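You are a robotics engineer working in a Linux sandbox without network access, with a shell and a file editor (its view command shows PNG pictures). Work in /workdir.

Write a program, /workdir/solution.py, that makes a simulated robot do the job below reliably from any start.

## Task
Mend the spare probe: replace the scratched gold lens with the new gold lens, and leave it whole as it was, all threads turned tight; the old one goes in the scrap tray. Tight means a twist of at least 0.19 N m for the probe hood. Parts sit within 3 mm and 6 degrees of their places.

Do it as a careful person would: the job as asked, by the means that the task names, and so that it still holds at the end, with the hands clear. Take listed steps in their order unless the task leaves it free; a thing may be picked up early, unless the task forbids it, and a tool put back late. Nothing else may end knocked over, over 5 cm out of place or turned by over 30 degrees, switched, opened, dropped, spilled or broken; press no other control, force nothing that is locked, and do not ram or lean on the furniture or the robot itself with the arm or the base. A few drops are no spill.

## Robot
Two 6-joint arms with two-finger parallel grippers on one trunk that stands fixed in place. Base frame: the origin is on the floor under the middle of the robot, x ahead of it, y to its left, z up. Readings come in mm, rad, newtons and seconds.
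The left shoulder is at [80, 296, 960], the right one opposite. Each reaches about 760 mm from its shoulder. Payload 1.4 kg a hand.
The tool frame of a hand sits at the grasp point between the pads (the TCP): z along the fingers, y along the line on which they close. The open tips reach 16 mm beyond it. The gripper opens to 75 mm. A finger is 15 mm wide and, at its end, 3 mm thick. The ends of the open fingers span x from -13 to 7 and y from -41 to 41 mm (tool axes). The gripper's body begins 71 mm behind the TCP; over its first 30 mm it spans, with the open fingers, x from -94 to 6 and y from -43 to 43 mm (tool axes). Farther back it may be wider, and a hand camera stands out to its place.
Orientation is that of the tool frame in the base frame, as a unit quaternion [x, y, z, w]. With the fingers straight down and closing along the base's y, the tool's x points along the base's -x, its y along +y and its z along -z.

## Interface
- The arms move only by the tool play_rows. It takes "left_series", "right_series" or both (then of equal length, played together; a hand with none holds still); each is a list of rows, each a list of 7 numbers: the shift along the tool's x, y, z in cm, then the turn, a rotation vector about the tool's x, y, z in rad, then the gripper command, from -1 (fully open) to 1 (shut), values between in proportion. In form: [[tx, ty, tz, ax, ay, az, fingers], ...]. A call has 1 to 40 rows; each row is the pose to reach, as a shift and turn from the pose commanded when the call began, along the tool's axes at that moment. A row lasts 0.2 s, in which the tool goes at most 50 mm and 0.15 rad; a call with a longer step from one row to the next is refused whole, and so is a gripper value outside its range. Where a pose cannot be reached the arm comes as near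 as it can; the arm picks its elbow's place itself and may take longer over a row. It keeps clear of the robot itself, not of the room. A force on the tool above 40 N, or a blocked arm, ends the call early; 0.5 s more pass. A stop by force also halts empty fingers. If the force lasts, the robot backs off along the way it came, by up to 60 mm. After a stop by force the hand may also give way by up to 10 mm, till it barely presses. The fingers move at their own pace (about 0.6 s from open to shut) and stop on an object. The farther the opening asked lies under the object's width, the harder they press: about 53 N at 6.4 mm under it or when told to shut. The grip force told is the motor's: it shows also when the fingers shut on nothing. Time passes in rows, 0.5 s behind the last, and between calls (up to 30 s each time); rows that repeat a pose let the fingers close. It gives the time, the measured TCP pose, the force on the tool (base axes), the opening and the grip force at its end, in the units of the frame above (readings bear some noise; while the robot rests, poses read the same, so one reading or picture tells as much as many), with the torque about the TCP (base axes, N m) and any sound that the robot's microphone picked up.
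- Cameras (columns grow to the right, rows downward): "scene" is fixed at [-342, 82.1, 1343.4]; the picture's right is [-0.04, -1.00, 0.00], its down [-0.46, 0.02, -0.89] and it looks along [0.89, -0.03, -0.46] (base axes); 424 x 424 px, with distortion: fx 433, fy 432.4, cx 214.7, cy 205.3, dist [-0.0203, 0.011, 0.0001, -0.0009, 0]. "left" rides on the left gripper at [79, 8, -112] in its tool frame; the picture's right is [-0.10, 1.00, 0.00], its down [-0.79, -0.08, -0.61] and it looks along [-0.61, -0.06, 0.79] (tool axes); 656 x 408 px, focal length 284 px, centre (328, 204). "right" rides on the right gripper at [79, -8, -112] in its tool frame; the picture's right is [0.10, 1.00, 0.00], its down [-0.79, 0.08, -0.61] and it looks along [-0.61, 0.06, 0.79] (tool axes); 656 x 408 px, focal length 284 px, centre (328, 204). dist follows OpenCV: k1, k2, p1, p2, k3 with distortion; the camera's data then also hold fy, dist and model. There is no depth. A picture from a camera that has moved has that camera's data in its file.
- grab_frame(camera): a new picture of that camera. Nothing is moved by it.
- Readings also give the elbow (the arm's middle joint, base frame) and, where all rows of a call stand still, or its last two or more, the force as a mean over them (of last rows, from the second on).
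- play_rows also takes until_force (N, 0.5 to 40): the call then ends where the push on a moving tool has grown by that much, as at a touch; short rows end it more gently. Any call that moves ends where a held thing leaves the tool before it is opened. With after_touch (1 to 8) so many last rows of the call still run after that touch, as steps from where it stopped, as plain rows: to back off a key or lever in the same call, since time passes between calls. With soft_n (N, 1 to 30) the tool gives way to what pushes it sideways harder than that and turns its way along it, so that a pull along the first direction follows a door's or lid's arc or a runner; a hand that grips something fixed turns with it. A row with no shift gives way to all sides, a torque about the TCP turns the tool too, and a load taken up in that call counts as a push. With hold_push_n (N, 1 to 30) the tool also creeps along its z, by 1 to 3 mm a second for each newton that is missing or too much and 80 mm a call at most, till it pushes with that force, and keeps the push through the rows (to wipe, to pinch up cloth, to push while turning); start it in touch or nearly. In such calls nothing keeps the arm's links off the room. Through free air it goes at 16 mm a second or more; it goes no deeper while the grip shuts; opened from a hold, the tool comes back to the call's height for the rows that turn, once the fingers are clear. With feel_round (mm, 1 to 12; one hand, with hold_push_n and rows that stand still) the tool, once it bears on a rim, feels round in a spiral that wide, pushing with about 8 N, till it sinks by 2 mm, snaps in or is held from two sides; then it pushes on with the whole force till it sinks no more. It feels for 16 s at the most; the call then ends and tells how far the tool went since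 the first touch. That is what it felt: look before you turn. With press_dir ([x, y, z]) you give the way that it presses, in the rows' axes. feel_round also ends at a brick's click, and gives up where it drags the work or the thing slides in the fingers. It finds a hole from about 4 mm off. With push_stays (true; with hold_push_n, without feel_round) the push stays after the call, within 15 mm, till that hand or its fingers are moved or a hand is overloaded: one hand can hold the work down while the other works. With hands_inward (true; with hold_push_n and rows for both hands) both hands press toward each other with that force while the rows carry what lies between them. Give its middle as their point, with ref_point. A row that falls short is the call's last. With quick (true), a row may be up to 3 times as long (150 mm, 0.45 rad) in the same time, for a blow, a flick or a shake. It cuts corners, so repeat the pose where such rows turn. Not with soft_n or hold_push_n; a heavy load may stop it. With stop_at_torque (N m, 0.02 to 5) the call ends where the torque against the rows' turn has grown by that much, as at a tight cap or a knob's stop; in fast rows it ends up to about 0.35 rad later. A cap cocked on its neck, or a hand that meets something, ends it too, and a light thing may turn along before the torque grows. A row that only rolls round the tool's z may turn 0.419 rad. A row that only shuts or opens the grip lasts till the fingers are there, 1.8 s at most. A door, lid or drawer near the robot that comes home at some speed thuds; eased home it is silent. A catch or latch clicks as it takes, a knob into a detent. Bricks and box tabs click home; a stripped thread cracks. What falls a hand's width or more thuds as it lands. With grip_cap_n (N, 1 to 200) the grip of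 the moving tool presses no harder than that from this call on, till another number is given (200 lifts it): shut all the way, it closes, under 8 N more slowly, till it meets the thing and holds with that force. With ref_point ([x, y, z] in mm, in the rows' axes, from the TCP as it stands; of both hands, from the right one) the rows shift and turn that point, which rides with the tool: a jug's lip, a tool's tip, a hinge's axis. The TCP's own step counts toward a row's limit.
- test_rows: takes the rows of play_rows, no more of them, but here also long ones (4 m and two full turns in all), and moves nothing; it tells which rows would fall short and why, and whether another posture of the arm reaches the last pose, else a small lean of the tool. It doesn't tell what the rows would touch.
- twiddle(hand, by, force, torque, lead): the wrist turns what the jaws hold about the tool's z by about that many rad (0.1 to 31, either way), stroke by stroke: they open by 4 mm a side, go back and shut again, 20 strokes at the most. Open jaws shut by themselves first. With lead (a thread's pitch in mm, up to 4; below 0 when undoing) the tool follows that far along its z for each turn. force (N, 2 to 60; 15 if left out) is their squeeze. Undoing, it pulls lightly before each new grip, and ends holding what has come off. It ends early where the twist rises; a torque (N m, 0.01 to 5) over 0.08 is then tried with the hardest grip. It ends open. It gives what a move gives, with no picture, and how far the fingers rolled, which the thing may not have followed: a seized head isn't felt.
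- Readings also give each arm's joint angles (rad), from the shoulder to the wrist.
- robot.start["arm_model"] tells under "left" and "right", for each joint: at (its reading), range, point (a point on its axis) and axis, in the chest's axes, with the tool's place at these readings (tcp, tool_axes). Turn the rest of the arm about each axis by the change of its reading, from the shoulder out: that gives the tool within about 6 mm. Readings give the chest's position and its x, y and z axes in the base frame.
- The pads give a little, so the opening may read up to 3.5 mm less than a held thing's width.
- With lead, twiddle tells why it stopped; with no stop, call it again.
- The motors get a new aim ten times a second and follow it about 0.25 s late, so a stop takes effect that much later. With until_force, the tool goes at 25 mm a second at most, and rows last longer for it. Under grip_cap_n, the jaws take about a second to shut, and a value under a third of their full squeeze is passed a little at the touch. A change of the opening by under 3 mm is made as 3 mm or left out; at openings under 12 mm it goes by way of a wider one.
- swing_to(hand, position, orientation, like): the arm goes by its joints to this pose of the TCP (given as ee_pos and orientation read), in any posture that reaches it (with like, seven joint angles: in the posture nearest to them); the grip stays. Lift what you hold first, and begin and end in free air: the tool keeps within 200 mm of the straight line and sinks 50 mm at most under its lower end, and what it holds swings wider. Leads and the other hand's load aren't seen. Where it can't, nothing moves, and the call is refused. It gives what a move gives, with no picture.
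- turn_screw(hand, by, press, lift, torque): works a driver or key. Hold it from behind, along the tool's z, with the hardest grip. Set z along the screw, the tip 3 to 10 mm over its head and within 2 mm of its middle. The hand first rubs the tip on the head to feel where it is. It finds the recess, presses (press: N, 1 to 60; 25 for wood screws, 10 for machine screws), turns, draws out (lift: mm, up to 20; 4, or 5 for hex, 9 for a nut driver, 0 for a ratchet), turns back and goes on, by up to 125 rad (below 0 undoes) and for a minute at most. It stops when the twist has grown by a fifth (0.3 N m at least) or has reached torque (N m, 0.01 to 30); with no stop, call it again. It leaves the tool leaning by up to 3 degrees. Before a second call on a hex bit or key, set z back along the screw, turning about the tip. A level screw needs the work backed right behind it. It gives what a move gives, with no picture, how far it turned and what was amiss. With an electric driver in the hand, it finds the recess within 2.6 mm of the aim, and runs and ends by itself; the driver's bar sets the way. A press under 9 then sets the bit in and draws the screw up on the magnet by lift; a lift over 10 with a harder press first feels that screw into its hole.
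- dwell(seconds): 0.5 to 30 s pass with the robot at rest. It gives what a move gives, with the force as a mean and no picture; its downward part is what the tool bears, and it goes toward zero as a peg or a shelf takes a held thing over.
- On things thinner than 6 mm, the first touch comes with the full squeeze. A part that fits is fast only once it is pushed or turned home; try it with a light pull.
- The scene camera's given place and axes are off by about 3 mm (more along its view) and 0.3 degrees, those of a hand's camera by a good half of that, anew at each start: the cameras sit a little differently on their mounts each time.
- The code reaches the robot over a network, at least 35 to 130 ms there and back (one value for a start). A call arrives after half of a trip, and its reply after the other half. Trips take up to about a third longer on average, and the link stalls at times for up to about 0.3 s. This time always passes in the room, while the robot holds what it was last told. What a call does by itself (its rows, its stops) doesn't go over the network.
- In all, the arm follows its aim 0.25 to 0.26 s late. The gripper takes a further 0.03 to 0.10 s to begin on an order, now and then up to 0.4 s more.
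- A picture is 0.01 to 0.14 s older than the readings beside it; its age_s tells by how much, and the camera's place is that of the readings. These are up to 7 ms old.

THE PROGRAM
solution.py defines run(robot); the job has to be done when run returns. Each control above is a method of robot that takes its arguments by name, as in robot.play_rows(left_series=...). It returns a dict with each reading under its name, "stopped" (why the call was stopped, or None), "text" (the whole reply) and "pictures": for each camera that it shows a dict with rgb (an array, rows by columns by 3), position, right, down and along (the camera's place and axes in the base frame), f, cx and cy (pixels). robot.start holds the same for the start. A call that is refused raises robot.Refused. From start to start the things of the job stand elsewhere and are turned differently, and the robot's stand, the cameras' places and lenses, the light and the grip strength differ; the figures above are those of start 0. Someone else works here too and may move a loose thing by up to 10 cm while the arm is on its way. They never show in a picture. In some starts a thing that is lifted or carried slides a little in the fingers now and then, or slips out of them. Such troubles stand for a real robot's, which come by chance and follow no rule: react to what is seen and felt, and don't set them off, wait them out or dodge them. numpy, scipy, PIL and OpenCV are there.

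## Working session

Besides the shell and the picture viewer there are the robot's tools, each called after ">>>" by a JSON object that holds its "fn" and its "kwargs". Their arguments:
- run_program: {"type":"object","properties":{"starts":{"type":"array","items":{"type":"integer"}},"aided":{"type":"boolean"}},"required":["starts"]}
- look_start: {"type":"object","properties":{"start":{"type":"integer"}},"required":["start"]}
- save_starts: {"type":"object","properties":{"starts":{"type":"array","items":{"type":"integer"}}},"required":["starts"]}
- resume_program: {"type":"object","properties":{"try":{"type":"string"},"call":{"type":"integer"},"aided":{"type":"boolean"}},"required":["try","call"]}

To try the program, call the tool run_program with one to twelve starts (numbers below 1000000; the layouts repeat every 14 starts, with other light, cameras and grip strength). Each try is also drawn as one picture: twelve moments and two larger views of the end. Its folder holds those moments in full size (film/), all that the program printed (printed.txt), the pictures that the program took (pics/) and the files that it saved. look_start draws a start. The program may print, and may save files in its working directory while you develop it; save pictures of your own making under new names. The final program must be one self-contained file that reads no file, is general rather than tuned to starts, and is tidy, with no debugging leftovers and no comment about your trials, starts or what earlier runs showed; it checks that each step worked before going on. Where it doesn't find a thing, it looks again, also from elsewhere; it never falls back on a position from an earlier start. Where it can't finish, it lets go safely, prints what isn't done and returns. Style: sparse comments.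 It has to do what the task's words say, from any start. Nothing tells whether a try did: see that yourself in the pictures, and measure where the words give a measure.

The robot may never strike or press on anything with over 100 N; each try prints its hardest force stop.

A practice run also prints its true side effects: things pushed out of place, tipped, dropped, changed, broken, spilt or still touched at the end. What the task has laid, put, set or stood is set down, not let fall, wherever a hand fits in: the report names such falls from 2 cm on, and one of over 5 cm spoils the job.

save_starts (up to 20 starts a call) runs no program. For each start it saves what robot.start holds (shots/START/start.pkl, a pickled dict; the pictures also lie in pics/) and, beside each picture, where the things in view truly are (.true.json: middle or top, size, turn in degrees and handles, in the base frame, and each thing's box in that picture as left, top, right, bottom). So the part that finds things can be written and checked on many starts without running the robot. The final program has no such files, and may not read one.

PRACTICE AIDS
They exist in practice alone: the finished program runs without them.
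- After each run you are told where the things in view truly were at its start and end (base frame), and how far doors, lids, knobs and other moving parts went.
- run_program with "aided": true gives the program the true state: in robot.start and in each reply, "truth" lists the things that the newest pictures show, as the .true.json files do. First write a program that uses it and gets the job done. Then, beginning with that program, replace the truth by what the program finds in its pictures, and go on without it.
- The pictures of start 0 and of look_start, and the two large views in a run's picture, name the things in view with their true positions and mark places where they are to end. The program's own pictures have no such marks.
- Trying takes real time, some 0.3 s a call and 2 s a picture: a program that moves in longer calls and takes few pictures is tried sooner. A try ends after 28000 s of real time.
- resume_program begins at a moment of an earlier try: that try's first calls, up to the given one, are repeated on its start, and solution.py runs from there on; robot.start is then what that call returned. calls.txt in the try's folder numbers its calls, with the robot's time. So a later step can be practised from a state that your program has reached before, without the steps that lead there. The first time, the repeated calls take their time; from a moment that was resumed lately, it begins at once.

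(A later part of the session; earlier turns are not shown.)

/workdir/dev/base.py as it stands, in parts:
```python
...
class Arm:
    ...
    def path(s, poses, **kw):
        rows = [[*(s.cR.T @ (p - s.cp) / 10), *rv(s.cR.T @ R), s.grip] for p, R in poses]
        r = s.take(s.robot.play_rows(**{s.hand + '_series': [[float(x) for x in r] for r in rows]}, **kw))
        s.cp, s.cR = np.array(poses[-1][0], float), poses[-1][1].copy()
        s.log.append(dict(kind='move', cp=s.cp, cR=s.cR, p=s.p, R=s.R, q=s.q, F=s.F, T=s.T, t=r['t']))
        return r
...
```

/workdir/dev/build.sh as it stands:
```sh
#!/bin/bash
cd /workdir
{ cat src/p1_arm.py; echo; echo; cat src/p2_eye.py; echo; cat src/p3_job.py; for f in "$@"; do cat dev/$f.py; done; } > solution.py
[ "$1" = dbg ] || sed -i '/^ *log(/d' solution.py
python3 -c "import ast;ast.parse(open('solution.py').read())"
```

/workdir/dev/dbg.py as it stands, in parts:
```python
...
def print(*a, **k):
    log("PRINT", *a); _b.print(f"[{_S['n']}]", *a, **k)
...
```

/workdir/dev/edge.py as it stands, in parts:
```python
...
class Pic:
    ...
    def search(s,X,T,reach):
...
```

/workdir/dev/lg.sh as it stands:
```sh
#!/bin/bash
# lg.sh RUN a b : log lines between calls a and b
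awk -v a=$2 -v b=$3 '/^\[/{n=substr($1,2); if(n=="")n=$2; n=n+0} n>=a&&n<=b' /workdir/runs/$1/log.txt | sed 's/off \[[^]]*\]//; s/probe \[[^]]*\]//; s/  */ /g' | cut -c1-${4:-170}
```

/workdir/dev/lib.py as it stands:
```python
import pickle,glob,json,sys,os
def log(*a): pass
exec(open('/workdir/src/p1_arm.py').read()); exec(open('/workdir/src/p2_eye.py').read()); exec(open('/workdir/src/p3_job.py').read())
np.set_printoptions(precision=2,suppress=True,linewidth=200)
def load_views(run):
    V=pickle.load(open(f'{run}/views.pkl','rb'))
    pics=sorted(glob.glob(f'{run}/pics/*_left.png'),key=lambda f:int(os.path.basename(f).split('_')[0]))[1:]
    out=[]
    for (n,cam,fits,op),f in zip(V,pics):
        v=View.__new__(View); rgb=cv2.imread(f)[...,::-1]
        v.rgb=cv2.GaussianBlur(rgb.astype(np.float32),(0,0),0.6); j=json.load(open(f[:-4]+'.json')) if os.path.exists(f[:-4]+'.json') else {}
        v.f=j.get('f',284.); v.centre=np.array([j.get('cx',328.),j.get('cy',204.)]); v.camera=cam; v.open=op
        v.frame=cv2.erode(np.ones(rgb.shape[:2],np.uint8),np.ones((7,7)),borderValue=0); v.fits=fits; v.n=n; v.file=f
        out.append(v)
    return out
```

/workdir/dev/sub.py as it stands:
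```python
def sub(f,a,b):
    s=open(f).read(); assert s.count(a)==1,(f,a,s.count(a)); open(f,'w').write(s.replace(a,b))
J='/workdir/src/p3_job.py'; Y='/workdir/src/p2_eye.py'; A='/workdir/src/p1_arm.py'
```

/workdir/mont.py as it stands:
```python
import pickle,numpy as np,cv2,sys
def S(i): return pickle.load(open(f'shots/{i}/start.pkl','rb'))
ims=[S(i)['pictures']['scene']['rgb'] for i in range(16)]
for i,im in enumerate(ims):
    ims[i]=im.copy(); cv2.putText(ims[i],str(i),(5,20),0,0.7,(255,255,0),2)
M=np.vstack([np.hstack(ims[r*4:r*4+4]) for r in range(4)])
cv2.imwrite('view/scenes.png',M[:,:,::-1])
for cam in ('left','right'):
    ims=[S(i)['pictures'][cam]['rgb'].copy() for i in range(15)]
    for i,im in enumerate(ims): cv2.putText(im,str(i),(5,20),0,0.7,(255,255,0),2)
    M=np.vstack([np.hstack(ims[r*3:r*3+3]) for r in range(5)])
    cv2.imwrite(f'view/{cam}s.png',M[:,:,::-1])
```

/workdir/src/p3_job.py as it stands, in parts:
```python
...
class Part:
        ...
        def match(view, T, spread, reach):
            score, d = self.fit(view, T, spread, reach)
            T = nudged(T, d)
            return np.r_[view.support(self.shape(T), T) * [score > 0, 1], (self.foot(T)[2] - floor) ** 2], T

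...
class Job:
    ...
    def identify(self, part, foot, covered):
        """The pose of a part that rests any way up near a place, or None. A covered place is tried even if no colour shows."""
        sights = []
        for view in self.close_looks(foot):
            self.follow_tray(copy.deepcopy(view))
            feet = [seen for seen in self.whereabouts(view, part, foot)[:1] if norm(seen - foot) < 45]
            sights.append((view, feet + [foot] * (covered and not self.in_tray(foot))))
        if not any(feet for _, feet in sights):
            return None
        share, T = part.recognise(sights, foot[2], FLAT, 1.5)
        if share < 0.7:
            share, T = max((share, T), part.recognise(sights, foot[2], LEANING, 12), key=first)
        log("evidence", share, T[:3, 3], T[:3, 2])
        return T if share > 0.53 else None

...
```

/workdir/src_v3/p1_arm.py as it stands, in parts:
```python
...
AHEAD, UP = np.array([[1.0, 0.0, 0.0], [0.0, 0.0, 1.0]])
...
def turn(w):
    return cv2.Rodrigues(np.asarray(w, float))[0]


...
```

>>> {"fn": "run_program", "kwargs": {"starts": [438,434,437,442,443,445], "aided": true}}

```text
start 438: the program ran to its end; ended at 528 s after 242 calls; force stops 0; side effects: none; picture: runs/056_start438/film.png
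truly, at the start (base frame, mm): gold lens middle [531.0, 37.0, 750.0], turned 145.0 degrees; red stop ring middle [477.0, 194.0, 849.0], turned -45.0 degrees; probe hood middle [477.0, 194.0, 837.0], turned -45.0 degrees; scrap tray top [619.0, 124.0, 743.0], turned -45.0 degrees; optical flat case middle [237.0, 421.0, 749.0], turned -47.0 degrees; leaflet middle [631.0, 454.0, 873.0], turned -45.0 degrees; brown mailer right front ear middle [19.0, 445.0, 741.0], turned to -0.0 degrees (shut 90.0, open 0.0); scrap tray middle [619.0, 124.0, 752.0], turned -45.0 degrees
truly, at the end (base frame, mm): gold lens middle [531.0, 37.0, 750.0], turned 145.0 degrees; blue lens middle [478.0, 194.0, 834.0], turned -45.0 degrees; red stop ring middle [477.0, 194.0, 849.0], turned -45.0 degrees; probe hood middle [390.0, 125.0, 772.0], turned -92.0 degrees; scratched gold lens middle [478.0, 194.0, 819.0], turned -45.0 degrees; scrap tray top [619.0, 124.0, 743.0], turned -45.0 degrees; sphere case middle [166.0, 350.0, 752.0], turned -47.0 degrees; leaflet middle [650.0, 465.0, 873.0], turned -45.0 degrees; scrap tray middle [619.0, 124.0, 752.0], turned -45.0 degrees
truly, parts that move: brown mailer right front ear turns from 90 (shut) to 0 (open) degrees: -0 at the start, -0 to -0 on the way, -0 at the end; brown mailer right inner wall turns from 90 (shut) to 0 (open) degrees: 0 at the start, 0 to 0 on the way, 0 at the end; brown mailer right back ear turns from 90 (shut) to 0 (open) degrees: 0 at the start, 0 to 0 on the way, 0 at the end; brown mailer right wall top turns from 90 (shut) to 0 (open) degrees: 0 at the start, 0 to 0 on the way, 0 at the end; brown mailer right outer wall turns from 90 (shut) to 0 (open) degrees: -0 at the start, -0 to -0 on the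 way, -0 at the end
lies -15 4 761.0
[152] Mishap: DEV lay.

start 434: the program ran to its end; ended at 484 s after 214 calls; force stops 0; side effects: none; picture: runs/056_start434/film.png
truly, at the start (base frame, mm): gold lens middle [500.0, -53.0, 750.0], turned 78.0 degrees; red stop ring middle [442.0, 159.0, 849.0], turned -45.0 degrees; probe hood middle [442.0, 159.0, 837.0], turned -45.0 degrees; scrap tray top [450.0, 34.0, 743.0], turned -38.0 degrees; leaflet middle [553.0, 325.0, 873.0], turned -47.0 degrees; optical flat case middle [202.0, 385.0, 749.0], turned -47.0 degrees; scrap tray middle [450.0, 34.0, 752.0], turned -38.0 degrees
truly, at the end (base frame, mm): gold lens middle [500.0, -53.0, 750.0], turned 78.0 degrees; blue lens middle [442.0, 159.0, 834.0], turned -45.0 degrees; red stop ring middle [441.0, 159.0, 849.0], turned -45.0 degrees; probe hood middle [337.0, 94.0, 772.0], turned -67.0 degrees; scratched gold lens middle [442.0, 159.0, 819.0], turned -45.0 degrees; scrap tray top [450.0, 34.0, 743.0], turned -38.0 degrees; leaflet middle [573.0, 329.0, 873.0], turned -50.0 degrees; optical flat case middle [202.0, 385.0, 749.0], turned -47.0 degrees; sphere case middle [131.0, 315.0, 752.0], turned -47.0 degrees; scrap tray middle [450.0, 34.0, 752.0], turned -38.0 degrees
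truly, parts that move: brown mailer right back ear turns from 90 (shut) to 0 (open) degrees: 0 at the start, 0 to 0 on the way, 0 at the end; brown mailer right inner wall turns from 90 (shut) to 0 (open) degrees: 0 at the start, 0 to 0 on the way, 0 at the end; brown mailer right lid wing turns from 90 (shut) to 0 (open) degrees: 0 at the start, 0 to 0 on the way, 0 at the end
lies -11 -97 761.0
[136] Mishap: DEV lay.

start 437: the program ran to its end; ended at 572 s after 263 calls; force stops 0; side effects: none; picture: runs/056_start437/film.png
truly, at the start (base frame, mm): gold lens middle [543.0, -96.0, 750.0], turned 157.0 degrees; probe hood middle [442.0, 159.0, 837.0], turned -45.0 degrees; scrap tray top [482.0, 16.0, 743.0], turned 92.0 degrees; optical flat case middle [202.0, 385.0, 749.0], turned -47.0 degrees; brown mailer right lid wing middle [151.0, 592.0, 741.0], turned to 0.0 degrees (shut 90.0, open 0.0); brown mailer right back ear middle [99.0, 525.0, 741.0], turned to 0.0 degrees (shut 90.0, open 0.0); brown mailer right inner wall middle [93.0, 416.0, 741.0], turned to 0.0 degrees (shut 90.0, open 0.0); brown mailer right wall top middle [71.0, 439.0, 741.0], turned to 0.0 degrees (shut 90.0, open 0.0); brown mailer right outer wall middle [48.0, 461.0, 741.0], turned to -0.0 degrees (shut 90.0, open 0.0); brown mailer lid middle [81.0, 661.0, 741.0], turned to -0.0 degrees (shut 90.0, open 0.0); brown mailer back wall middle [23.0, 603.0, 741.0], turned to -0.0 degrees (shut 90.0, open 0.0); brown mailer tuck flap middle [136.0, 716.0, 741.0], turned to -0.0 degrees (shut 90.0, open 0.0); leaflet middle [237.0, 817.0, 873.0], turned -45.0 degrees; scrap tray middle [482.0, 16.0, 752.0], turned 92.0 degrees; brown mailer right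 front ear middle [-16.0, 410.0, 741.0], turned to -0.0 degrees (shut 90.0, open 0.0); brown mailer middle [-35.0, 544.0, 741.0], turned -45.0 degrees
truly, at the end (base frame, mm): gold lens middle [543.0, -96.0, 750.0], turned 157.0 degrees; blue lens middle [441.0, 159.0, 834.0], turned -45.0 degrees; red stop ring middle [441.0, 159.0, 849.0], turned -45.0 degrees; probe hood middle [360.0, 68.0, 772.0], turned -133.0 degrees; scratched gold lens middle [442.0, 159.0, 819.0], turned -45.0 degrees; scrap tray top [482.0, 16.0, 743.0], turned 92.0 degrees; leaflet middle [528.0, 306.0, 873.0], turned -48.0 degrees; optical flat case middle [202.0, 385.0, 749.0], turned -47.0 degrees; brown mailer right inner wall middle [93.0, 416.0, 741.0], turned to 0.0 degrees (shut 90.0, open 0.0); scrap tray middle [482.0, 16.0, 752.0], turned 92.0 degrees; brown mailer right wall top middle [71.0, 439.0, 741.0], turned to 0.0 degrees (shut 90.0, open 0.0); brown mailer right back ear middle [99.0, 525.0, 741.0], turned to 0.0 degrees (shut 90.0, open 0.0); brown mailer right outer wall middle [48.0, 461.0, 741.0], turned to -0.0 degrees (shut 90.0, open 0.0); brown mailer right lid wing middle [151.0, 592.0, 741.0], turned to 0.0 degrees (shut 90.0, open 0.0)
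truly, parts that move: brown mailer right lid wing turns from 90 (shut) to 0 (open) degrees: 0 at the start, 0 to 0 on the way, 0 at the end; brown mailer right back ear turns from 90 (shut) to 0 (open) degrees: 0 at the start, 0 to 0 on the way, 0 at the end; brown mailer right inner wall turns from 90 (shut) to 0 (open) degrees: 0 at the start, 0 to 0 on the way, 0 at the end; brown mailer right wall top turns from 90 (shut) to 0 (open) degrees: 0 at the start, 0 to 0 on the way, 0 at the end; brown mailer right outer wall turns from 90 (shut) to 0 (open) degrees: -0 at the start, -0 to -0 on the way, -0 at the end; brown mailer lid turns from 90 (shut) to 0 (open) degrees: -0 at the start, -0 to -0 on the way, -0 at the end; brown mailer back wall turns from 90 (shut) to 0 (open) degrees: -0 at the start, -0 to -0 on the way, -0 at the end; brown mailer tuck flap turns from 90 (shut) to 0 (open) degrees: -0 at the start, -0 to -0 on the way, -0 at the end
lies -14 -104 761.0
[144] Mishap: DEV lay.

start 442: the program ran to its end; ended at 676 s after 300 calls; force stops 0; side effects: none; picture: runs/056_start442/film.png
truly, at the start (base frame, mm): gold lens middle [498.0, 64.0, 750.0], turned -98.0 degrees; red stop ring middle [407.0, 124.0, 849.0], turned -45.0 degrees; probe hood middle [407.0, 124.0, 837.0], turned -45.0 degrees; scrap tray top [384.0, -74.0, 743.0], turned -79.0 degrees; scrap tray middle [384.0, -74.0, 752.0], turned -79.0 degrees; leaflet middle [571.0, 369.0, 873.0], turned -47.0 degrees
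truly, at the end (base frame, mm): gold lens middle [498.0, 64.0, 750.0], turned -98.0 degrees; blue lens middle [407.0, 124.0, 834.0], turned -45.0 degrees; red stop ring middle [406.0, 124.0, 849.0], turned -44.0 degrees; probe hood middle [324.0, 206.0, 772.0], turned -24.0 degrees; scratched gold lens middle [407.0, 124.0, 819.0], turned -45.0 degrees; scrap tray top [384.0, -74.0, 743.0], turned -79.0 degrees; scrap tray middle [384.0, -74.0, 752.0], turned -79.0 degrees; leaflet middle [581.0, 376.0, 873.0], turned -44.0 degrees; optical flat case middle [166.0, 350.0, 749.0], turned -47.0 degrees; brown mailer right back ear middle [64.0, 490.0, 741.0], turned to 0.0 degrees (shut 90.0, open 0.0)
truly, parts that move: brown mailer right back ear turns from 90 (shut) to 0 (open) degrees: 0 at the start, 0 to 0 on the way, 0 at the end; brown mailer right outer wall turns from 90 (shut) to 0 (open) degrees: -0 at the start, -0 to -0 on the way, -0 at the end; brown mailer right lid wing turns from 90 (shut) to 0 (open) degrees: 0 at the start, 0 to 0 on the way, 0 at the end; brown mailer right front ear turns from 90 (shut) to 0 (open) degrees: -0 at the start, -0 to -0 on the way, -0 at the end
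lies -14 150 761.0
[143] Mishap: DEV lay.
[218] Mishap: it slipped out of the fingers.

start 443: the program ran to its end; ended at 503 s after 234 calls; force stops 0; side effects: none; picture: runs/056_start443/film.png
truly, at the start (base frame, mm): gold lens middle [434.0, 3.0, 750.0], turned -13.0 degrees; red stop ring middle [442.0, 159.0, 849.0], turned -45.0 degrees; probe hood middle [442.0, 159.0, 837.0], turned -45.0 degrees; scrap tray top [547.0, 127.0, 743.0], turned 57.0 degrees; leaflet middle [605.0, 387.0, 873.0], turned -50.0 degrees; scrap tray middle [547.0, 127.0, 752.0], turned 57.0 degrees; brown mailer right outer wall middle [48.0, 461.0, 741.0], turned to -0.0 degrees (shut 90.0, open 0.0); brown mailer right back ear middle [99.0, 525.0, 741.0], turned to 0.0 degrees (shut 90.0, open 0.0)
truly, at the end (base frame, mm): gold lens middle [434.0, 3.0, 750.0], turned -13.0 degrees; blue lens middle [442.0, 159.0, 834.0], turned -45.0 degrees; red stop ring middle [441.0, 159.0, 849.0], turned -45.0 degrees; probe hood middle [330.0, 96.0, 772.0], turned -74.0 degrees; scratched gold lens middle [442.0, 159.0, 819.0], turned -45.0 degrees; scrap tray top [547.0, 127.0, 743.0], turned 57.0 degrees; optical flat case middle [202.0, 385.0, 749.0], turned -47.0 degrees; sphere case middle [131.0, 315.0, 752.0], turned -47.0 degrees; leaflet middle [624.0, 396.0, 873.0], turned -51.0 degrees; scrap tray middle [547.0, 127.0, 752.0], turned 57.0 degrees; brown mailer right back ear middle [99.0, 525.0, 741.0], turned to 0.0 degrees (shut 90.0, open 0.0); brown mailer right outer wall middle [48.0, 461.0, 741.0], turned to -0.0 degrees (shut 90.0, open 0.0)
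truly, parts that move: brown mailer right outer wall turns from 90 (shut) to 0 (open) degrees: -0 at the start, -0 to -0 on the way, -0 at the end; brown mailer right back ear turns from 90 (shut) to 0 (open) degrees: 0 at the start, 0 to 0 on the way, 0 at the end; brown mailer right inner wall turns from 90 (shut) to 0 (open) degrees: 0 at the start, 0 to 0 on the way, 0 at the end
lies -16 -31 762.0
[148] Mishap: DEV lay.

start 445: the program ran to its end; ended at 530 s after 247 calls; force stops 0; side effects: none; picture: runs/056_start445/film.png
truly, at the start (base frame, mm): gold lens middle [497.0, 185.0, 750.0], turned -5.0 degrees; red stop ring middle [407.0, 124.0, 849.0], turned -45.0 degrees; probe hood middle [407.0, 124.0, 837.0], turned -45.0 degrees; scrap tray top [513.0, 72.0, 743.0], turned 128.0 degrees; leaflet middle [548.0, 364.0, 873.0], turned -37.0 degrees; scrap tray middle [513.0, 72.0, 752.0], turned 128.0 degrees; brown mailer right back ear middle [64.0, 490.0, 741.0], turned to 0.0 degrees (shut 90.0, open 0.0); brown mailer right outer wall middle [12.0, 426.0, 741.0], turned to -0.0 degrees (shut 90.0, open 0.0); brown mailer right lid wing middle [115.0, 556.0, 741.0], turned to 0.0 degrees (shut 90.0, open 0.0)
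truly, at the end (base frame, mm): gold lens middle [497.0, 185.0, 750.0], turned -5.0 degrees; blue lens middle [407.0, 124.0, 834.0], turned -45.0 degrees; red stop ring middle [407.0, 124.0, 849.0], turned -45.0 degrees; probe hood middle [322.0, 39.0, 772.0], turned 97.0 degrees; scratched gold lens middle [407.0, 124.0, 819.0], turned -45.0 degrees; scrap tray top [513.0, 72.0, 743.0], turned 128.0 degrees; leaflet middle [557.0, 372.0, 873.0], turned -34.0 degrees; optical flat case middle [166.0, 350.0, 749.0], turned -47.0 degrees; scrap tray middle [513.0, 72.0, 752.0], turned 128.0 degrees
truly, parts that move: brown mailer right back ear turns from 90 (shut) to 0 (open) degrees: 0 at the start, 0 to 0 on the way, 0 at the end; brown mailer right outer wall turns from 90 (shut) to 0 (open) degrees: -0 at the start, -0 to -0 on the way, -0 at the end; brown mailer right lid wing turns from 90 (shut) to 0 (open) degrees: 0 at the start, 0 to 0 on the way, 0 at the end
lies -16 173 761.0
[151] Mishap: DEV lay.
```

```bash
cd /workdir && for s in 438 434 437 442 443 445; do echo == $s; dev/lg.sh 056_start$s 100 400 170 | grep "covered\|evidence\|votes\|\] way\|STOP\|PRINT" | sed 's/array//g'; done
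```

```text
== 438
[ 152 342.5] PRINT Mishap: DEV lay.
[ 181 402.4] covered (([528., 188.]), 0.49) (([556., 360.]), 0.72)
[ 181 402.4] votes [556. 360. 740.] 1 of 1
[ 188 419.3] evidence 0.71 [543.2 391. 765.5] [-0.6 0.8 0. ]
[ 195 446.6] way True 3.89 6.69 [396. 124. 740.] -48.0
== 434
[ 136 311.7] PRINT Mishap: DEV lay.
[ 165 369.2] covered (([408., 324.]), 0.7)
[ 165 369.2] votes [408. 324. 740.] 1 of 1
[ 172 387.2] evidence 0.64 [396. 350.6 761.8] [-0.6 0.8 0. ]
[ 179 427.4] way True 4.29 6.69 [348. 100. 740.] -48.0
== 437
[ 144 338.0] PRINT Mishap: DEV lay.
[ 173 398.1] covered (([380., 308.]), 0.71) (([496., 160.]), 0.44)
[ 173 398.1] votes [380. 308. 740.] 1 of 1
[ 180 415.6] evidence 0.78 [360.8 334. 761.9] [-0.7 0.7 0. ]
[ 187 441.3] way True -1.74 6.69 [372. 76. 740.] -48.0
[ 187 441.3] way relay 9.45 8.02 [372. 76. 740.] -17.0
[ 225 505.5] way True 11.47 6.69 [372. 76. 740.] -48.0
== 442
[ 143 325.3] PRINT Mishap: DEV lay.
[ 172 385.4] covered (([444., 120.]), 0.59) (([596., 176.]), 0.75)
[ 172 385.4] votes [596. 176. 740.] 1 of 1
[ 180 401.3] evidence 0.63 [573.6 204.7 764.8] [-0.7 0.7 0. ]
[ 187 435.1] way True 6.23 6.69 [312. 196. 740.] -48.0
[ 217 483.8] STOP play_rows stopped in row 6 (left hand): the held thing left the tool; the commanded pose is now the measured one | t: 483.8 left_ee_pos: [510.3, 203.7, 
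[ 218 485.8] PRINT Mishap: it slipped out of the fingers.
[ 246 544.7] covered (([448., 120.]), 0.6) (([580., 192.]), 0.81) (([796., 224.]), 0.58)
[ 246 544.7] votes [580. 192. 740.] 1 of 2
[ 256 568.0] evidence 0.69 [550.2 215.8 761.9] [-0.8 0.6 0. ]
[ 263 614.8] way True 12.0 6.69 [324. 208. 740.] -48.0
== 443
[ 148 331.0] PRINT Mishap: DEV lay.
[ 177 389.2] covered (([504., 144.]), 0.7) (([508., 332.]), 0.67)
[ 177 389.2] votes [508. 332. 740.] 1 of 1
[ 184 405.3] evidence 0.7 [488. 358. 761.9] [-0.6 0.8 0. ]
[ 191 432.2] way True 5.01 6.69 [348. 100. 740.] -48.0
== 445
[ 151 333.2] PRINT Mishap: DEV lay.
[ 180 393.2] covered (([428., 120.]), 0.73) (([604., 168.]), 0.77)
[ 180 393.2] votes [604. 168. 740.] 1 of 1
[ 187 407.2] evidence 0.53 [579.7 189.4 764.6] [-0.8 0.6 0. ]
[ 194 442.3] way True 4.52 6.69 [312. 52. 740.] -48.0
```

```bash
cd /workdir && python3 - <<'E'
exec(open('dev/sub.py').read())
sub(J,"return T if share > 0.53 else None","return T if share > (0.48 if covered else 0.53) else None")
E
cat > dev/t_roll.py <<'E'
exec(open('/workdir/dev/lib.py').read())
import re
def nums(s): return np.array([float(x) for x in re.findall(r'-?\d+\.?\d*',s)])
R=[]
for r in sorted(glob.glob('runs/0[2-5]*')):
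    if not os.path.exists(r+'/log.txt') or r[5:8]>='055': continue
    L=open(r+'/log.txt').read().split('\n'); T0=None; pend=None; last=None; held=None
    pl=None
    for i,l in enumerate(L):
        if m:=re.match(r'\[ *(\d+) ',l): n=int(m[1])
        if m:=re.search(r'T probe hood: (\[[^]]*\]).*tilt (\S+)',l):
            p=nums(m[1]); T0=p if T0 is None else T0; last=(p,m[2])
        if m:=re.search(r'>> take (hood|red|blue|new|scr)',l): held=m[1]
        if m:=re.search(r'>> stand_up (hood|red|blue|new|scr)',l): held='su'
        if m:=re.search(r'DROP hood (\[[^]]*\])',l):
            d=nums(m[1])
            if abs(d[2]-740)>1: pend=('dev',d)
        if 'slipped' in l and held=='hood' and (m:=re.search(r'left_ee_pos: (\[[^]]*\])',L[i-1] if 'left_ee_pos' in L[i-1] else L[i-2])) and T0 is not None:
            d=nums(m[1])-np.r_[T0[:2],740]+[0,0,22]; pend=('nat',d)
        if pend and ('] votes' in l or 'identified' in l or 'not found' in l or '>> tighten' in l) and last is not None:
            R.append((r[5:],pend[0],pend[1],last[0]-np.r_[T0[:2],740],last[1])); pend=None
A=turn(UP*np.radians(45))
for r,k,d,e,t in R:
    d,e=A@d,A@e
    print(r,k,'from',d[:2].round(),'foot height',round(d[2]-65),'to',e.round(),'tilt',t,'roll',round(norm((e-d)[:2])))
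E
python3 dev/t_roll.py; python3 dev/mont.py runs/056_start438/map.png runs/056_start434/map.png runs/056_start442/map.png -c 3 -s 0.5 -g 1
```

```text
031_start213 nat from [ -17. -105.] foot height 93 to [-224.  -57.   22.] tilt 90 roll 212
031_start214 nat from [-119.  108.] foot height 55 to [-111.  121.   32.] tilt 0 roll 15
038_start249 nat from [ 2. -7.] foot height 160 to [  -4. -109.   32.] tilt 0 roll 102
040_start247 nat from [-3.  1.] foot height 107 to [  17. -103.   22.] tilt 90 roll 106
042_start261 nat from [ -11. -111.] foot height 103 to [  -2. -121.   32.] tilt 0 roll 13
042_start267 nat from [ -43. -106.] foot height 70 to [-81. -76.  22.] tilt 90 roll 48
049_start320 dev from [  7. -10.] foot height 134 to [ 92. -71.  22.] tilt 90 roll 104
049_start321 dev from [-5.  4.] foot height 134 to [-87. -91.  21.] tilt 90 roll 126
049_start322 dev from [7. 8.] foot height 133 to [76. 69. 32.] tilt 180 roll 93
049_start323 dev from [ -7. -11.] foot height 132 to [ -81. -141.   22.] tilt 90 roll 149
049_start324 dev from [ -8. -13.] foot height 130 to [ -90. -138.   22.] tilt 90 roll 150
049_start325 dev from [-6.  5.] foot height 135 to [  -5. -108.   32.] tilt 0 roll 113
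049_start326 dev from [ 3. -1.] foot height 134 to [  -6. -114.   32.] tilt 0 roll 113
049_start327 dev from [ 5. -2.] foot height 134 to [ -28. -107.   32.] tilt 0 roll 110
050_start320 dev from [ 8. -2.] foot height 133 to [105. 142.  21.] tilt 90 roll 174
050_start321 dev from [3. 8.] foot height 134 to [68. -1. 21.] tilt 90 roll 65
050_start322 dev from [ 8. -5.] foot height 136 to [115. -91.  26.] tilt 90 roll 137
050_start328 dev from [-9. -3.] foot height 135 to [-47. -81.  22.] tilt 90 roll 86
050_start329 dev from [ 8. -0.] foot height 135 to [84. -2. 34.] tilt 113 roll 76
050_start330 dev from [-9.  4.] foot height 132 to [ -92.  -44. -718.] tilt 90 roll 96
050_start331 dev from [5. 6.] foot height 134 to [110.  80.  34.] tilt 113 roll 128
050_start332 dev from [  0. -11.] foot height 134 to [  54. -528. -708.] tilt 180 roll 520
052_start352 dev from [-54.  11.] foot height 152 to [-91.  37.  34.] tilt 139 roll 46
052_start353 dev from [3. 1.] foot height 153 to [   4. -115.   32.] tilt 0 roll 116
052_start353 dev from [ 12. -76.] foot height 146 to [ -11. -117.   32.] tilt 0 roll 48
052_start354 dev from [-3. 40.] foot height 150 to [-33. 114.  32.] tilt 0 roll 79
052_start355 dev from [-13. -82.] foot height 149 to [-195. -919. -718.] tilt 90 roll 857
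052_start356 dev from [ 10. -51.] foot height 156 to [  1. -82.  22.] tilt 90 roll 32
052_start356 dev from [-3. -1.] foot height 148 to [  -0. -161.   22.] tilt 90 roll 161
052_start357 dev from [ -3. -87.] foot height 151 to [129.  18.  36.] tilt 124 roll 169
052_start359 dev from [   7. -115.] foot height 62 to [  44. -110.   22.] tilt 90 roll 37
052_start360 dev from [-86.   5.] foot height 152 to [-279.    5.   22.] tilt 90 roll 193
052_start360 dev from [-14.   5.] foot height 154 to [-243.   63.   32.] tilt 180 roll 236
052_start361 dev from [ 1. -0.] foot height 148 to [  -1. -108.   32.] tilt 0 roll 108
052_start362 dev from [2. 1.] foot height 151 to [-14. 110.  32.] tilt 0 roll 110
052_start363 dev from [ -40. -107.] foot height 128 to [ -14. -430. -718.] tilt 90 roll 324
053_start370 dev from [  -9. -113.] foot height 124 to [-52. -89.  22.] tilt 90 roll 49
053_start370 dev from [-11. -74.] foot height 147 to [ 13. -95.  22.] tilt 90 roll 31
053_start371 dev from [  2. -59.] foot height 151 to [  -4. -165.   22.] tilt 90 roll 107
053_start371 dev from [  2. -25.] foot height 150 to [  -2. -786. -718.] tilt 90 roll 760
053_start372 dev from [ 2. 61.] foot height 148 to [  8. 153.  22.] tilt 90 roll 92
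053_start372 dev from [-25.  -5.] foot height 153 to [-277.  -35.   22.] tilt 90 roll 254
053_start373 dev from [-0.  0.] foot height 150 to [  -1. -115.   32.] tilt 0 roll 115
053_start373 nat from [  -3. -110.] foot height 120 to [180. -50.  22.] tilt 90 roll 193
053_start374 dev from [2. 1.] foot height 152 to [-122.   -3.   32.] tilt 0 roll 124
053_start374 dev from [-47.   6.] foot height 150 to [-118.   12.   22.] tilt 90 roll 71
053_start375 dev from [  -4. -111.] foot height 128 to [ 45. -87.  22.] tilt 90 roll 54
053_start376 dev from [1. 2.] foot height 152 to [-13. 111.  32.] tilt 0 roll 110
053_start376 dev from [ 4. 65.] foot height 147 to [-105.  154.   22.] tilt 90 roll 140
053_start376 nat from [  2. 109.] foot height 104 to [101. 124.  22.] tilt 90 roll 101
053_start377 dev from [ -56. -112.] foot height 103 to [-101. -118.   22.] tilt 90 roll 45
053_start378 dev from [-13. -79.] foot height 148 to [-317.  332. -718.] tilt 90 roll 511
053_start379 dev from [ -34. -110.] foot height 127 to [-16. -83.  32.] tilt 0 roll 32
053_start380 dev from [-0. -0.] foot height 151 to [-267. -141. -718.] tilt 90 roll 302
053_start381 nat from [ -15. -107.] foot height 70 to [ -88. -161. -718.] tilt 90 roll 90
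```

View /workdir/view/m.png

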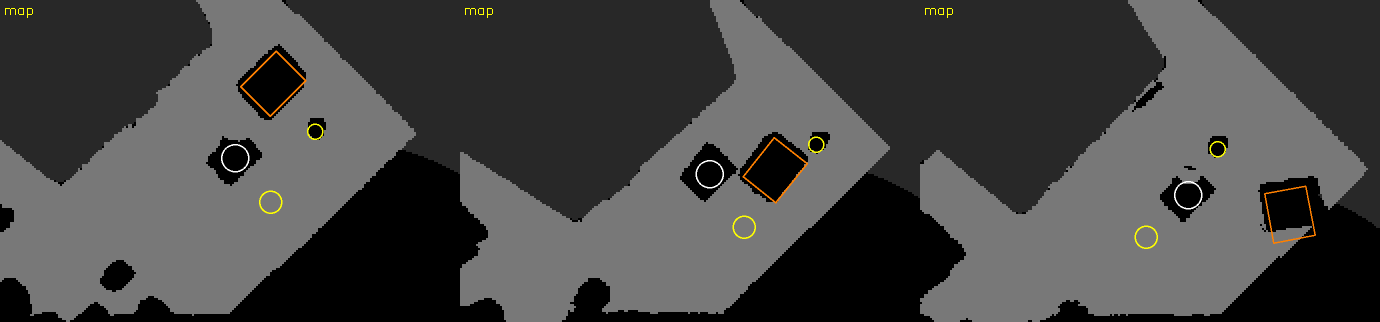

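```bash
cd /workdir && cat > dev/hoodonly.py <<'E'
MAX_DROPS, P_RING, P_HOOD = 1, 0.0, 1.0
_ns2 = Job.next_step
def _n2(self):
    s = _ns2(self)
    return None if s and s[0] == self.read_stack else s
Job.next_step = _n2
E
dev/build.sh dbg slip hoodonly && echo ok
```

```text
ok
```

>>> {"fn": "run_program", "kwargs": {"starts": [449,451,453,454,456,458,460,461], "aided": true}}

```text
start 449: the program ran to its end; ended at 378 s after 184 calls; force stops 0; side effects: none; picture: runs/057_start449/film.png
truly, at the start (base frame, mm): gold lens middle [518.0, -39.0, 750.0], turned 105.0 degrees; red stop ring middle [513.0, 159.0, 849.0], turned -45.0 degrees; probe hood middle [513.0, 159.0, 837.0], turned -45.0 degrees; scrap tray top [654.0, 88.0, 743.0], turned -45.0 degrees; optical flat case middle [272.0, 385.0, 749.0], turned -47.0 degrees; scrap tray middle [654.0, 88.0, 752.0], turned -45.0 degrees; leaflet middle [710.0, 318.0, 873.0], turned -35.0 degrees
truly, at the end (base frame, mm): gold lens middle [518.0, -39.0, 750.0], turned 105.0 degrees; blue lens middle [513.0, 159.0, 834.0], turned -45.0 degrees; red stop ring middle [513.0, 159.0, 849.0], turned -45.0 degrees; probe hood middle [412.0, 107.0, 772.0], turned 109.0 degrees; scratched gold lens middle [513.0, 159.0, 819.0], turned -45.0 degrees; scrap tray top [654.0, 88.0, 743.0], turned -45.0 degrees; leaflet middle [710.0, 318.0, 873.0], turned -35.0 degrees; scrap tray middle [654.0, 88.0, 752.0], turned -45.0 degrees
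[126] Mishap: DEV drop hood.

start 451: the program ran to its end; ended at 384 s after 180 calls; force stops 0; side effects: none; picture: runs/057_start451/film.png
truly, at the start (base frame, mm): gold lens middle [543.0, -96.0, 750.0], turned 157.0 degrees; red stop ring middle [442.0, 159.0, 849.0], turned -45.0 degrees; probe hood middle [442.0, 159.0, 837.0], turned -45.0 degrees; scrap tray top [482.0, 16.0, 743.0], turned 92.0 degrees; leaflet middle [528.0, 306.0, 873.0], turned -47.0 degrees; optical flat case middle [202.0, 385.0, 749.0], turned -47.0 degrees; scrap tray middle [482.0, 16.0, 752.0], turned 92.0 degrees
truly, at the end (base frame, mm): gold lens middle [543.0, -96.0, 750.0], turned 157.0 degrees; blue lens middle [442.0, 159.0, 834.0], turned -45.0 degrees; red stop ring middle [441.0, 159.0, 849.0], turned -44.0 degrees; probe hood middle [364.0, 85.0, 772.0], turned 120.0 degrees; scratched gold lens middle [442.0, 159.0, 819.0], turned -45.0 degrees; scrap tray top [482.0, 16.0, 743.0], turned 92.0 degrees; leaflet middle [528.0, 306.0, 873.0], turned -47.0 degrees; optical flat case middle [202.0, 385.0, 749.0], turned -47.0 degrees; scrap tray middle [482.0, 16.0, 752.0], turned 92.0 degrees
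[127] Mishap: DEV drop hood.

start 453: the program ran to its end; ended at 531 s after 255 calls; force stops 0; side effects: none; picture: runs/057_start453/film.png
truly, at the start (base frame, mm): gold lens middle [413.0, -30.0, 750.0], turned 18.0 degrees; red stop ring middle [477.0, 124.0, 849.0], turned -45.0 degrees; probe hood middle [477.0, 124.0, 837.0], turned -45.0 degrees; scrap tray top [571.0, 61.0, 743.0], turned -84.0 degrees; sphere case middle [166.0, 279.0, 752.0], turned -47.0 degrees; optical flat case middle [237.0, 350.0, 749.0], turned -47.0 degrees; scrap tray middle [571.0, 61.0, 752.0], turned -84.0 degrees; leaflet middle [670.0, 282.0, 873.0], turned -58.0 degrees
truly, at the end (base frame, mm): gold lens middle [413.0, -30.0, 750.0], turned 18.0 degrees; blue lens middle [477.0, 124.0, 834.0], turned -45.0 degrees; red stop ring middle [477.0, 124.0, 849.0], turned -45.0 degrees; probe hood middle [400.0, 209.0, 772.0], turned 51.0 degrees; scratched gold lens middle [477.0, 124.0, 819.0], turned -45.0 degrees; scrap tray top [571.0, 61.0, 743.0], turned -84.0 degrees; optical flat case middle [237.0, 350.0, 749.0], turned -47.0 degrees; sphere case middle [166.0, 279.0, 752.0], turned -47.0 degrees; leaflet middle [670.0, 282.0, 873.0], turned -58.0 degrees; scrap tray middle [571.0, 61.0, 752.0], turned -84.0 degrees
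truly, parts that move: brown mailer right inner wall turns from 90 (shut) to 0 (open) degrees: 0 at the start, 0 to 0 on the way, 0 at the end; brown mailer right back ear turns from 90 (shut) to 0 (open) degrees: 0 at the start, 0 to 0 on the way, 0 at the end; brown mailer right lid wing turns from 90 (shut) to 0 (open) degrees: 0 at the start, 0 to 0 on the way, 0 at the end; brown mailer right wall top turns from 90 (shut) to 0 (open) degrees: 0 at the start, 0 to 0 on the way, 0 at the end; brown mailer right outer wall turns from 90 (shut) to 0 (open) degrees: -0 at the start, -0 to -0 on the way, -0 at the end
[137] Mishap: DEV drop hood.

start 454: the program ran to its end; ended at 884 s after 325 calls; force stops 0; side effects: none; picture: runs/057_start454/film.png
truly, at the start (base frame, mm): gold lens middle [563.0, 77.0, 750.0], turned -58.0 degrees; red stop ring middle [513.0, 159.0, 849.0], turned -45.0 degrees; probe hood middle [513.0, 159.0, 837.0], turned -45.0 degrees; scrap tray top [514.0, -56.0, 743.0], turned -112.0 degrees; scrap tray middle [514.0, -56.0, 752.0], turned -112.0 degrees; optical flat case middle [272.0, 385.0, 749.0], turned -47.0 degrees; leaflet middle [620.0, 306.0, 873.0], turned -47.0 degrees
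truly, at the end (base frame, mm): gold lens middle [563.0, 77.0, 750.0], turned -58.0 degrees; red stop ring middle [453.0, 216.0, 760.0], turned 179.0 degrees; probe hood middle [459.0, 206.0, 765.0], turned 5.0 degrees; scratched gold lens middle [513.0, 159.0, 819.0], turned -45.0 degrees; scrap tray top [514.0, -56.0, 743.0], turned -112.0 degrees; scrap tray middle [514.0, -56.0, 752.0], turned -112.0 degrees; optical flat case middle [272.0, 385.0, 749.0], turned -47.0 degrees; leaflet middle [620.0, 306.0, 873.0], turned -47.0 degrees
truly, parts that move: brown mailer right inner wall turns from 90 (shut) to 0 (open) degrees: 0 at the start, 0 to 0 on the way, 0 at the end; brown mailer right wall top turns from 90 (shut) to 0 (open) degrees: 0 at the start, 0 to 0 on the way, 0 at the end; brown mailer right outer wall turns from 90 (shut) to 0 (open) degrees: -0 at the start, -0 to -0 on the way, -0 at the end; brown mailer right back ear turns from 90 (shut) to 0 (open) degrees: 0 at the start, 0 to 0 on the way, 0 at the end; brown mailer right lid wing turns from 90 (shut) to 0 (open) degrees: 0 at the start, 0 to 0 on the way, 0 at the end; brown mailer back wall turns from 90 (shut) to 0 (open) degrees: -0 at the start, -0 to -0 on the way, -0 at the end; brown mailer lid turns from 90 (shut) to 0 (open) degrees: -0 at the start, -0 to -0 on the way, -0 at the end; brown mailer left back ear turns from 90 (shut) to 0 (open) degrees: 0 at the start, 0 to 0 on the way, 0 at the end
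[132] Mishap: DEV drop hood.
[197] Mishap: the hood was not found.
[257] Mishap: the hood was not found.
[324] Mishap: the hood was not found.
[324] Stopped: the same step keeps failing. Not done: the hood is not on the probe; the new lens is not on the probe; the scratched lens is not in the tray; the hood is not checked as tight.

start 456: the program ran to its end; ended at 556 s after 245 calls; force stops 0; side effects: pr hood on the floor; picture: runs/057_start456/film.png
truly, at the start (base frame, mm): gold lens middle [498.0, 64.0, 750.0], turned -98.0 degrees; red stop ring middle [407.0, 124.0, 849.0], turned -45.0 degrees; probe hood middle [407.0, 124.0, 837.0], turned -45.0 degrees; scrap tray top [384.0, -74.0, 743.0], turned -79.0 degrees; scrap tray middle [384.0, -74.0, 752.0], turned -79.0 degrees; leaflet middle [571.0, 369.0, 873.0], turned -47.0 degrees
truly, at the end (base frame, mm): gold lens middle [498.0, 64.0, 750.0], turned -98.0 degrees; blue lens middle [406.0, 124.0, 834.0], turned -45.0 degrees; red stop ring middle [406.0, 124.0, 849.0], turned -45.0 degrees; scratched gold lens middle [407.0, 124.0, 819.0], turned -45.0 degrees; scrap tray top [384.0, -74.0, 743.0], turned -79.0 degrees; scrap tray middle [384.0, -74.0, 752.0], turned -79.0 degrees; leaflet middle [571.0, 369.0, 873.0], turned -47.0 degrees
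truly, parts that move: brown mailer right lid wing turns from 90 (shut) to 0 (open) degrees: 0 at the start, 0 to 0 on the way, 0 at the end; brown mailer tuck flap turns from 90 (shut) to 0 (open) degrees: -0 at the start, -0 to -0 on the way, -0 at the end
[122] Mishap: DEV drop hood.
[161] Mishap: the hood was not found.
[206] Mishap: the hood was not found.
[244] Mishap: the hood was not found.
[244] Stopped: the same step keeps failing. Not done: the hood is not on the probe; the new lens is not on the probe; the scratched lens is not in the tray; the hood is not checked as tight.

start 458: the program ran to its end; ended at 379 s after 180 calls; force stops 0; side effects: none; picture: runs/057_start458/film.png
truly, at the start (base frame, mm): gold lens middle [383.0, 70.0, 750.0], turned -92.0 degrees; probe hood middle [477.0, 124.0, 837.0], turned -45.0 degrees; scrap tray top [569.0, 61.0, 743.0], turned -113.0 degrees; optical flat case middle [237.0, 350.0, 749.0], turned -47.0 degrees; scrap tray middle [569.0, 61.0, 752.0], turned -113.0 degrees; leaflet middle [632.0, 331.0, 873.0], turned -56.0 degrees
truly, at the end (base frame, mm): gold lens middle [383.0, 70.0, 750.0], turned -92.0 degrees; blue lens middle [477.0, 123.0, 834.0], turned -45.0 degrees; red stop ring middle [477.0, 123.0, 849.0], turned -46.0 degrees; probe hood middle [389.0, 207.0, 772.0], turned 128.0 degrees; scratched gold lens middle [478.0, 123.0, 819.0], turned -44.0 degrees; scrap tray top [569.0, 61.0, 743.0], turned -113.0 degrees; optical flat case middle [237.0, 350.0, 749.0], turned -47.0 degrees; leaflet middle [632.0, 331.0, 873.0], turned -56.0 degrees; scrap tray middle [569.0, 61.0, 752.0], turned -113.0 degrees
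[129] Mishap: DEV drop hood.

start 460: the program ran to its end; ended at 927 s after 421 calls; force stops 0; side effects: none; picture: runs/057_start460/film.png
truly, at the start (base frame, mm): gold lens middle [471.0, 49.0, 750.0], turned -157.0 degrees; red stop ring middle [407.0, 124.0, 849.0], turned -45.0 degrees; probe hood middle [407.0, 124.0, 837.0], turned -45.0 degrees; scrap tray top [316.0, 54.0, 743.0], turned 8.0 degrees; scrap tray middle [316.0, 54.0, 752.0], turned 8.0 degrees; optical flat case middle [166.0, 350.0, 749.0], turned -47.0 degrees; leaflet middle [620.0, 294.0, 873.0], turned -52.0 degrees
truly, at the end (base frame, mm): gold lens middle [471.0, 49.0, 750.0], turned -157.0 degrees; blue lens middle [444.0, 179.0, 750.0], turned -110.0 degrees; red stop ring middle [323.0, 217.0, 750.0], turned -40.0 degrees; probe hood middle [228.0, 179.0, 772.0], turned 2.0 degrees; scratched gold lens middle [406.0, 123.0, 819.0], turned -45.0 degrees; scrap tray top [316.0, 54.0, 743.0], turned 8.0 degrees; optical flat case middle [166.0, 350.0, 749.0], turned -47.0 degrees; leaflet middle [620.0, 294.0, 873.0], turned -52.0 degrees; scrap tray middle [316.0, 54.0, 752.0], turned 8.0 degrees; brown mailer right back ear middle [64.0, 490.0, 741.0], turned to 0.0 degrees (shut 90.0, open 0.0); brown mailer right lid wing middle [115.0, 556.0, 741.0], turned to 0.0 degrees (shut 90.0, open 0.0)
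truly, parts that move: brown mailer right back ear turns from 90 (shut) to 0 (open) degrees: 0 at the start, 0 to 0 on the way, 0 at the end; brown mailer right lid wing turns from 90 (shut) to 0 (open) degrees: 0 at the start, 0 to 0 on the way, 0 at the end; brown mailer back wall turns from 90 (shut) to 0 (open) degrees: -0 at the start, -0 to -0 on the way, -0 at the end; brown mailer lid turns from 90 (shut) to 0 (open) degrees: -0 at the start, -0 to -0 on the way, -0 at the end; brown mailer tuck flap turns from 90 (shut) to 0 (open) degrees: -0 at the start, -0 to -0 on the way, -0 at the end
[127] Mishap: DEV drop hood.

start 461: the program ran to its end; ended at 652 s after 297 calls; force stops 0; side effects: none; picture: runs/057_start461/film.png
truly, at the start (base frame, mm): gold lens middle [468.0, 166.0, 750.0], turned -168.0 degrees; probe hood middle [513.0, 88.0, 837.0], turned -45.0 degrees; scrap tray top [634.0, -21.0, 743.0], turned -91.0 degrees; sphere case middle [202.0, 244.0, 752.0], turned -47.0 degrees; optical flat case middle [272.0, 315.0, 749.0], turned -47.0 degrees; leaflet middle [612.0, 332.0, 873.0], turned -57.0 degrees; brown mailer right lid wing middle [221.0, 521.0, 741.0], turned to 0.0 degrees (shut 90.0, open 0.0)
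truly, at the end (base frame, mm): gold lens middle [468.0, 166.0, 750.0], turned -168.0 degrees; blue lens middle [513.0, 88.0, 834.0], turned -45.0 degrees; red stop ring middle [513.0, 88.0, 849.0], turned -45.0 degrees; probe hood middle [379.0, 166.0, 772.0], turned -88.0 degrees; scratched gold lens middle [513.0, 88.0, 819.0], turned -45.0 degrees; optical flat case middle [272.0, 315.0, 749.0], turned -47.0 degrees; leaflet middle [612.0, 332.0, 873.0], turned -57.0 degrees; sphere case middle [202.0, 244.0, 752.0], turned -47.0 degrees; brown mailer right inner wall middle [164.0, 345.0, 741.0], turned to 0.0 degrees (shut 90.0, open 0.0); brown mailer right wall top middle [141.0, 368.0, 741.0], turned to 0.0 degrees (shut 90.0, open 0.0); brown mailer right outer wall middle [118.0, 391.0, 741.0], turned to -0.0 degrees (shut 90.0, open 0.0)
truly, parts that move: brown mailer right lid wing turns from 90 (shut) to 0 (open) degrees: 0 at the start, 0 to 0 on the way, 0 at the end; brown mailer lid turns from 90 (shut) to 0 (open) degrees: -0 at the start, -0 to -0 on the way, -0 at the end; brown mailer right inner wall turns from 90 (shut) to 0 (open) degrees: 0 at the start, 0 to 0 on the way, 0 at the end; brown mailer right wall top turns from 90 (shut) to 0 (open) degrees: 0 at the start, 0 to 0 on the way, 0 at the end; brown mailer right outer wall turns from 90 (shut) to 0 (open) degrees: -0 at the start, -0 to -0 on the way, -0 at the end; brown mailer right back ear turns from 90 (shut) to 0 (open) degrees: 0 at the start, 0 to 0 on the way, 0 at the end; brown mailer back wall turns from 90 (shut) to 0 (open) degrees: -0 at the start, -0 to -0 on the way, -0 at the end
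[141] Mishap: DEV drop hood.
[178] Mishap: a place is out of the arm's reach.
```

```bash
cd /workdir && dev/lg.sh 057_start454 115 200 170 | grep "covered\|evidence\|votes\|\] way\|STOP\|PRINT\|DROP\| T " | sed 's/array//g'; echo; dev/lg.sh 057_start460 115 500 150 | grep "covered\|evidence\|votes\|\] way\|STOP\|PRINT\|DROP\|>> take\|>> locate" | sed 's/array//g'; echo;  dev/lg.sh 057_start461 135 300 150 | grep "covered\|evidence\|votes\|\] way\|STOP\|PRINT\|DROP\|>> take\|>> locate\| T probe" | sed 's/array//g'; ls runs/057_start454/v01[5-9]*
```

```text
 T probe hood: [514.0, 158.0, 911.0] z[878.0, 943.0] tilt 1 yaw 126.0 
 T blue lens: [513.0, 159.0, 834.0] z[824.0, 845.0] tilt 0 yaw -45.0 
 T scratched gold lens: [513.0, 159.0, 819.0] z[809.0, 830.0] tilt 0 yaw -45.0
[ 131 298.9] DROP hood [ 1.7 -1.3 211.6]
[ 132 301.0] PRINT Mishap: DEV drop hood.
 T probe hood: [459.0, 206.0, 765.0] z[733.0, 797.0] tilt 99 yaw 5.0
 T blue lens: [469.0, 192.0, 768.0] z[750.0, 786.0] tilt 135 yaw 126.0
[ 161 361.9] covered (([460., 228.]), 0.87) (([556., 172.]), 0.55)
[ 161 361.9] votes [460. 228. 740.] 1 of 1
 T red stop ring: [453.0, 216.0, 760.0] z[741.0, 780.0] tilt 99 yaw 179.0
[ 168 377.2] evidence 0.4 [484.1 192.2 765. ] [ 0.7 -0.7 0. ]
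[ 168 377.2] votes [464. 212. 740.] 8 of 20
[ 175 421.9] evidence 0.37 [456.5 240.5 746.6] [ 0.1 0.5 -0.8]
[ 175 421.9] votes [796. 88. 740.] 6 of 12
[ 176 439.1] votes [280. 388. 740.] 3 of 6
[ 183 454.5] evidence 0.3 [242. 412. 764.3] [-0.7 0.7 0. ]
[ 183 454.5] votes [445.4 371.8 740. ] 2 of 3
[ 190 481.9] votes [429.9 -35.1 740. ] 1 of 1
[ 197 500.6] PRINT Mishap: the hood was not found.

[ 126 295.7] DROP hood [ 33.2 28.9 214.3]
[ 127 297.9] PRINT Mishap: DEV drop hood.
[ 130 302.7] >> locate hood [438.7 150.9 932.8]
[ 156 359.5] covered (([452., 176.]), 0.67) (([540., 184.]), 0.91)
[ 156 359.5] votes [452. 176. 740.] 1 of 2
[ 167 383.6] evidence 0.24 [419.4 154.8 762.1] [-0.8 -0.7 0. ]
[ 167 383.6] votes [540. 184. 740.] 1 of 1
[ 176 420.1] evidence 0.67 [538.3 189. 739.7] [-0. -0. -1.]
[ 187 473.6] >> locate red ring [413.2 158. 935.5]
[ 213 530.1] covered
[ 213 530.1] votes [523.3 154. 740. ] 11 of 11
[ 220 546.4] evidence 0.84 [530.5 154. 739.7] [ 0. -0. -1.]
[ 230 572.2] >> locate blue ring [415.8 157.6 923.4]
[ 256 627.8] covered
[ 256 627.8] votes [447.9 175.2 740. ] 10 of 10
[ 266 649.3] evidence 0.83 [449.7 174.9 758.8] [0. 0. 1.]
[ 274 674.8] way True 3.55 6.69 [300. 184. 740.] -138.0
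[ 312 741.6] way True 12.0 6.69 [324. 208. 740.] -48.0
[ 349 799.8] way True 12.0 6.69 [336. 316. 740.] -138.0
[ 388 868.2] way True 12.0 9.75 [228. 172. 740.] -48.0

 T probe hood: [514.0, 88.0, 908.0] z[875.0, 940.0] tilt 0 yaw 139.0 
[ 140 314.4] DROP hood [-91.4 -44.7 204. ]
[ 141 316.4] PRINT Mishap: DEV drop hood.
[ 144 321.0] >> locate hood [412.7 42.6 922.7]
 T probe hood: [474.0, 15.0, 762.0] z[734.0, 790.0] tilt 90 yaw -153.0
[ 170 376.8] covered (([476., 8.]), 0.92) (([548., 76.]), 0.66) (([596., 20.]), 0.26)
[ 170 376.8] votes [476. 8. 740.] 1 of 1
[ 177 393.1] evidence 0.72 [484.2 -17.9 762.1] [ 0.5 -0.9 0. ]
[ 178 409.7] PRINT Mishap: a place is out of the arm's reach.
[ 181 414.6] >> locate hood [484.2 -17.9 762.1]
[ 208 473.3] covered (([480., 8.]), 0.92) (([548., 76.]), 0.68) (([596., 20.]), 0.3)
[ 208 473.3] votes [480. 8. 740.] 1 of 1
[ 216 490.4] evidence 0.77 [484.6 -18.5 761.4] [ 0.5 -0.9 0. ]
[ 223 520.7] way relay 10.0 11.01 [432. 4. 740.] 87.0
 T probe hood: [475.0, 17.0, 782.0] z[754.0, 809.0] tilt 90 yaw -152.0
 T probe hood: [436.0, 7.0, 792.0] z[765.0, 818.0] tilt 90 yaw 126.0
 T probe hood: [440.0, 5.0, 761.0] z[734.0, 788.0] tilt 90 yaw 126.0
[ 262 589.0] way True 12.0 6.69 [372. 172. 740.] -48.0
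 T probe hood: [441.0, 4.0, 782.0] z[755.0, 809.0] tilt 90 yaw 126.0
 T probe hood: [379.0, 170.0, 804.0] z[768.0, 841.0] tilt 11 yaw -86.0
 T probe hood: [379.0, 166.0, 772.0] z[740.0, 805.0] tilt 0 yaw -88.0
runs/057_start454/v0151.jpg
runs/057_start454/v0153.jpg
runs/057_start454/v0155.jpg
runs/057_start454/v0157.jpg
runs/057_start454/v0159.jpg
runs/057_start454/v0161.jpg
runs/057_start454/v0164.jpg
runs/057_start454/v0166.jpg
runs/057_start454/v0168.jpg
runs/057_start454/v0171.jpg
runs/057_start454/v0173.jpg
runs/057_start454/v0175.jpg
runs/057_start454/v0179.jpg
runs/057_start454/v0181.jpg
runs/057_start454/v0183.jpg
runs/057_start454/v0186.jpg
runs/057_start454/v0188.jpg
runs/057_start454/v0190.jpg
runs/057_start454/v0193.jpg
runs/057_start454/v0195.jpg
runs/057_start454/v0197.jpg
```

```bash
cd /workdir/runs/057_start454 && python3 /workdir/dev/mont.py v0164.jpg v0166.jpg v0168.jpg v0171.jpg --crop 350 0 1000 500 -c 2 -s 0.9 -g 1
```

```text
(no output)
```

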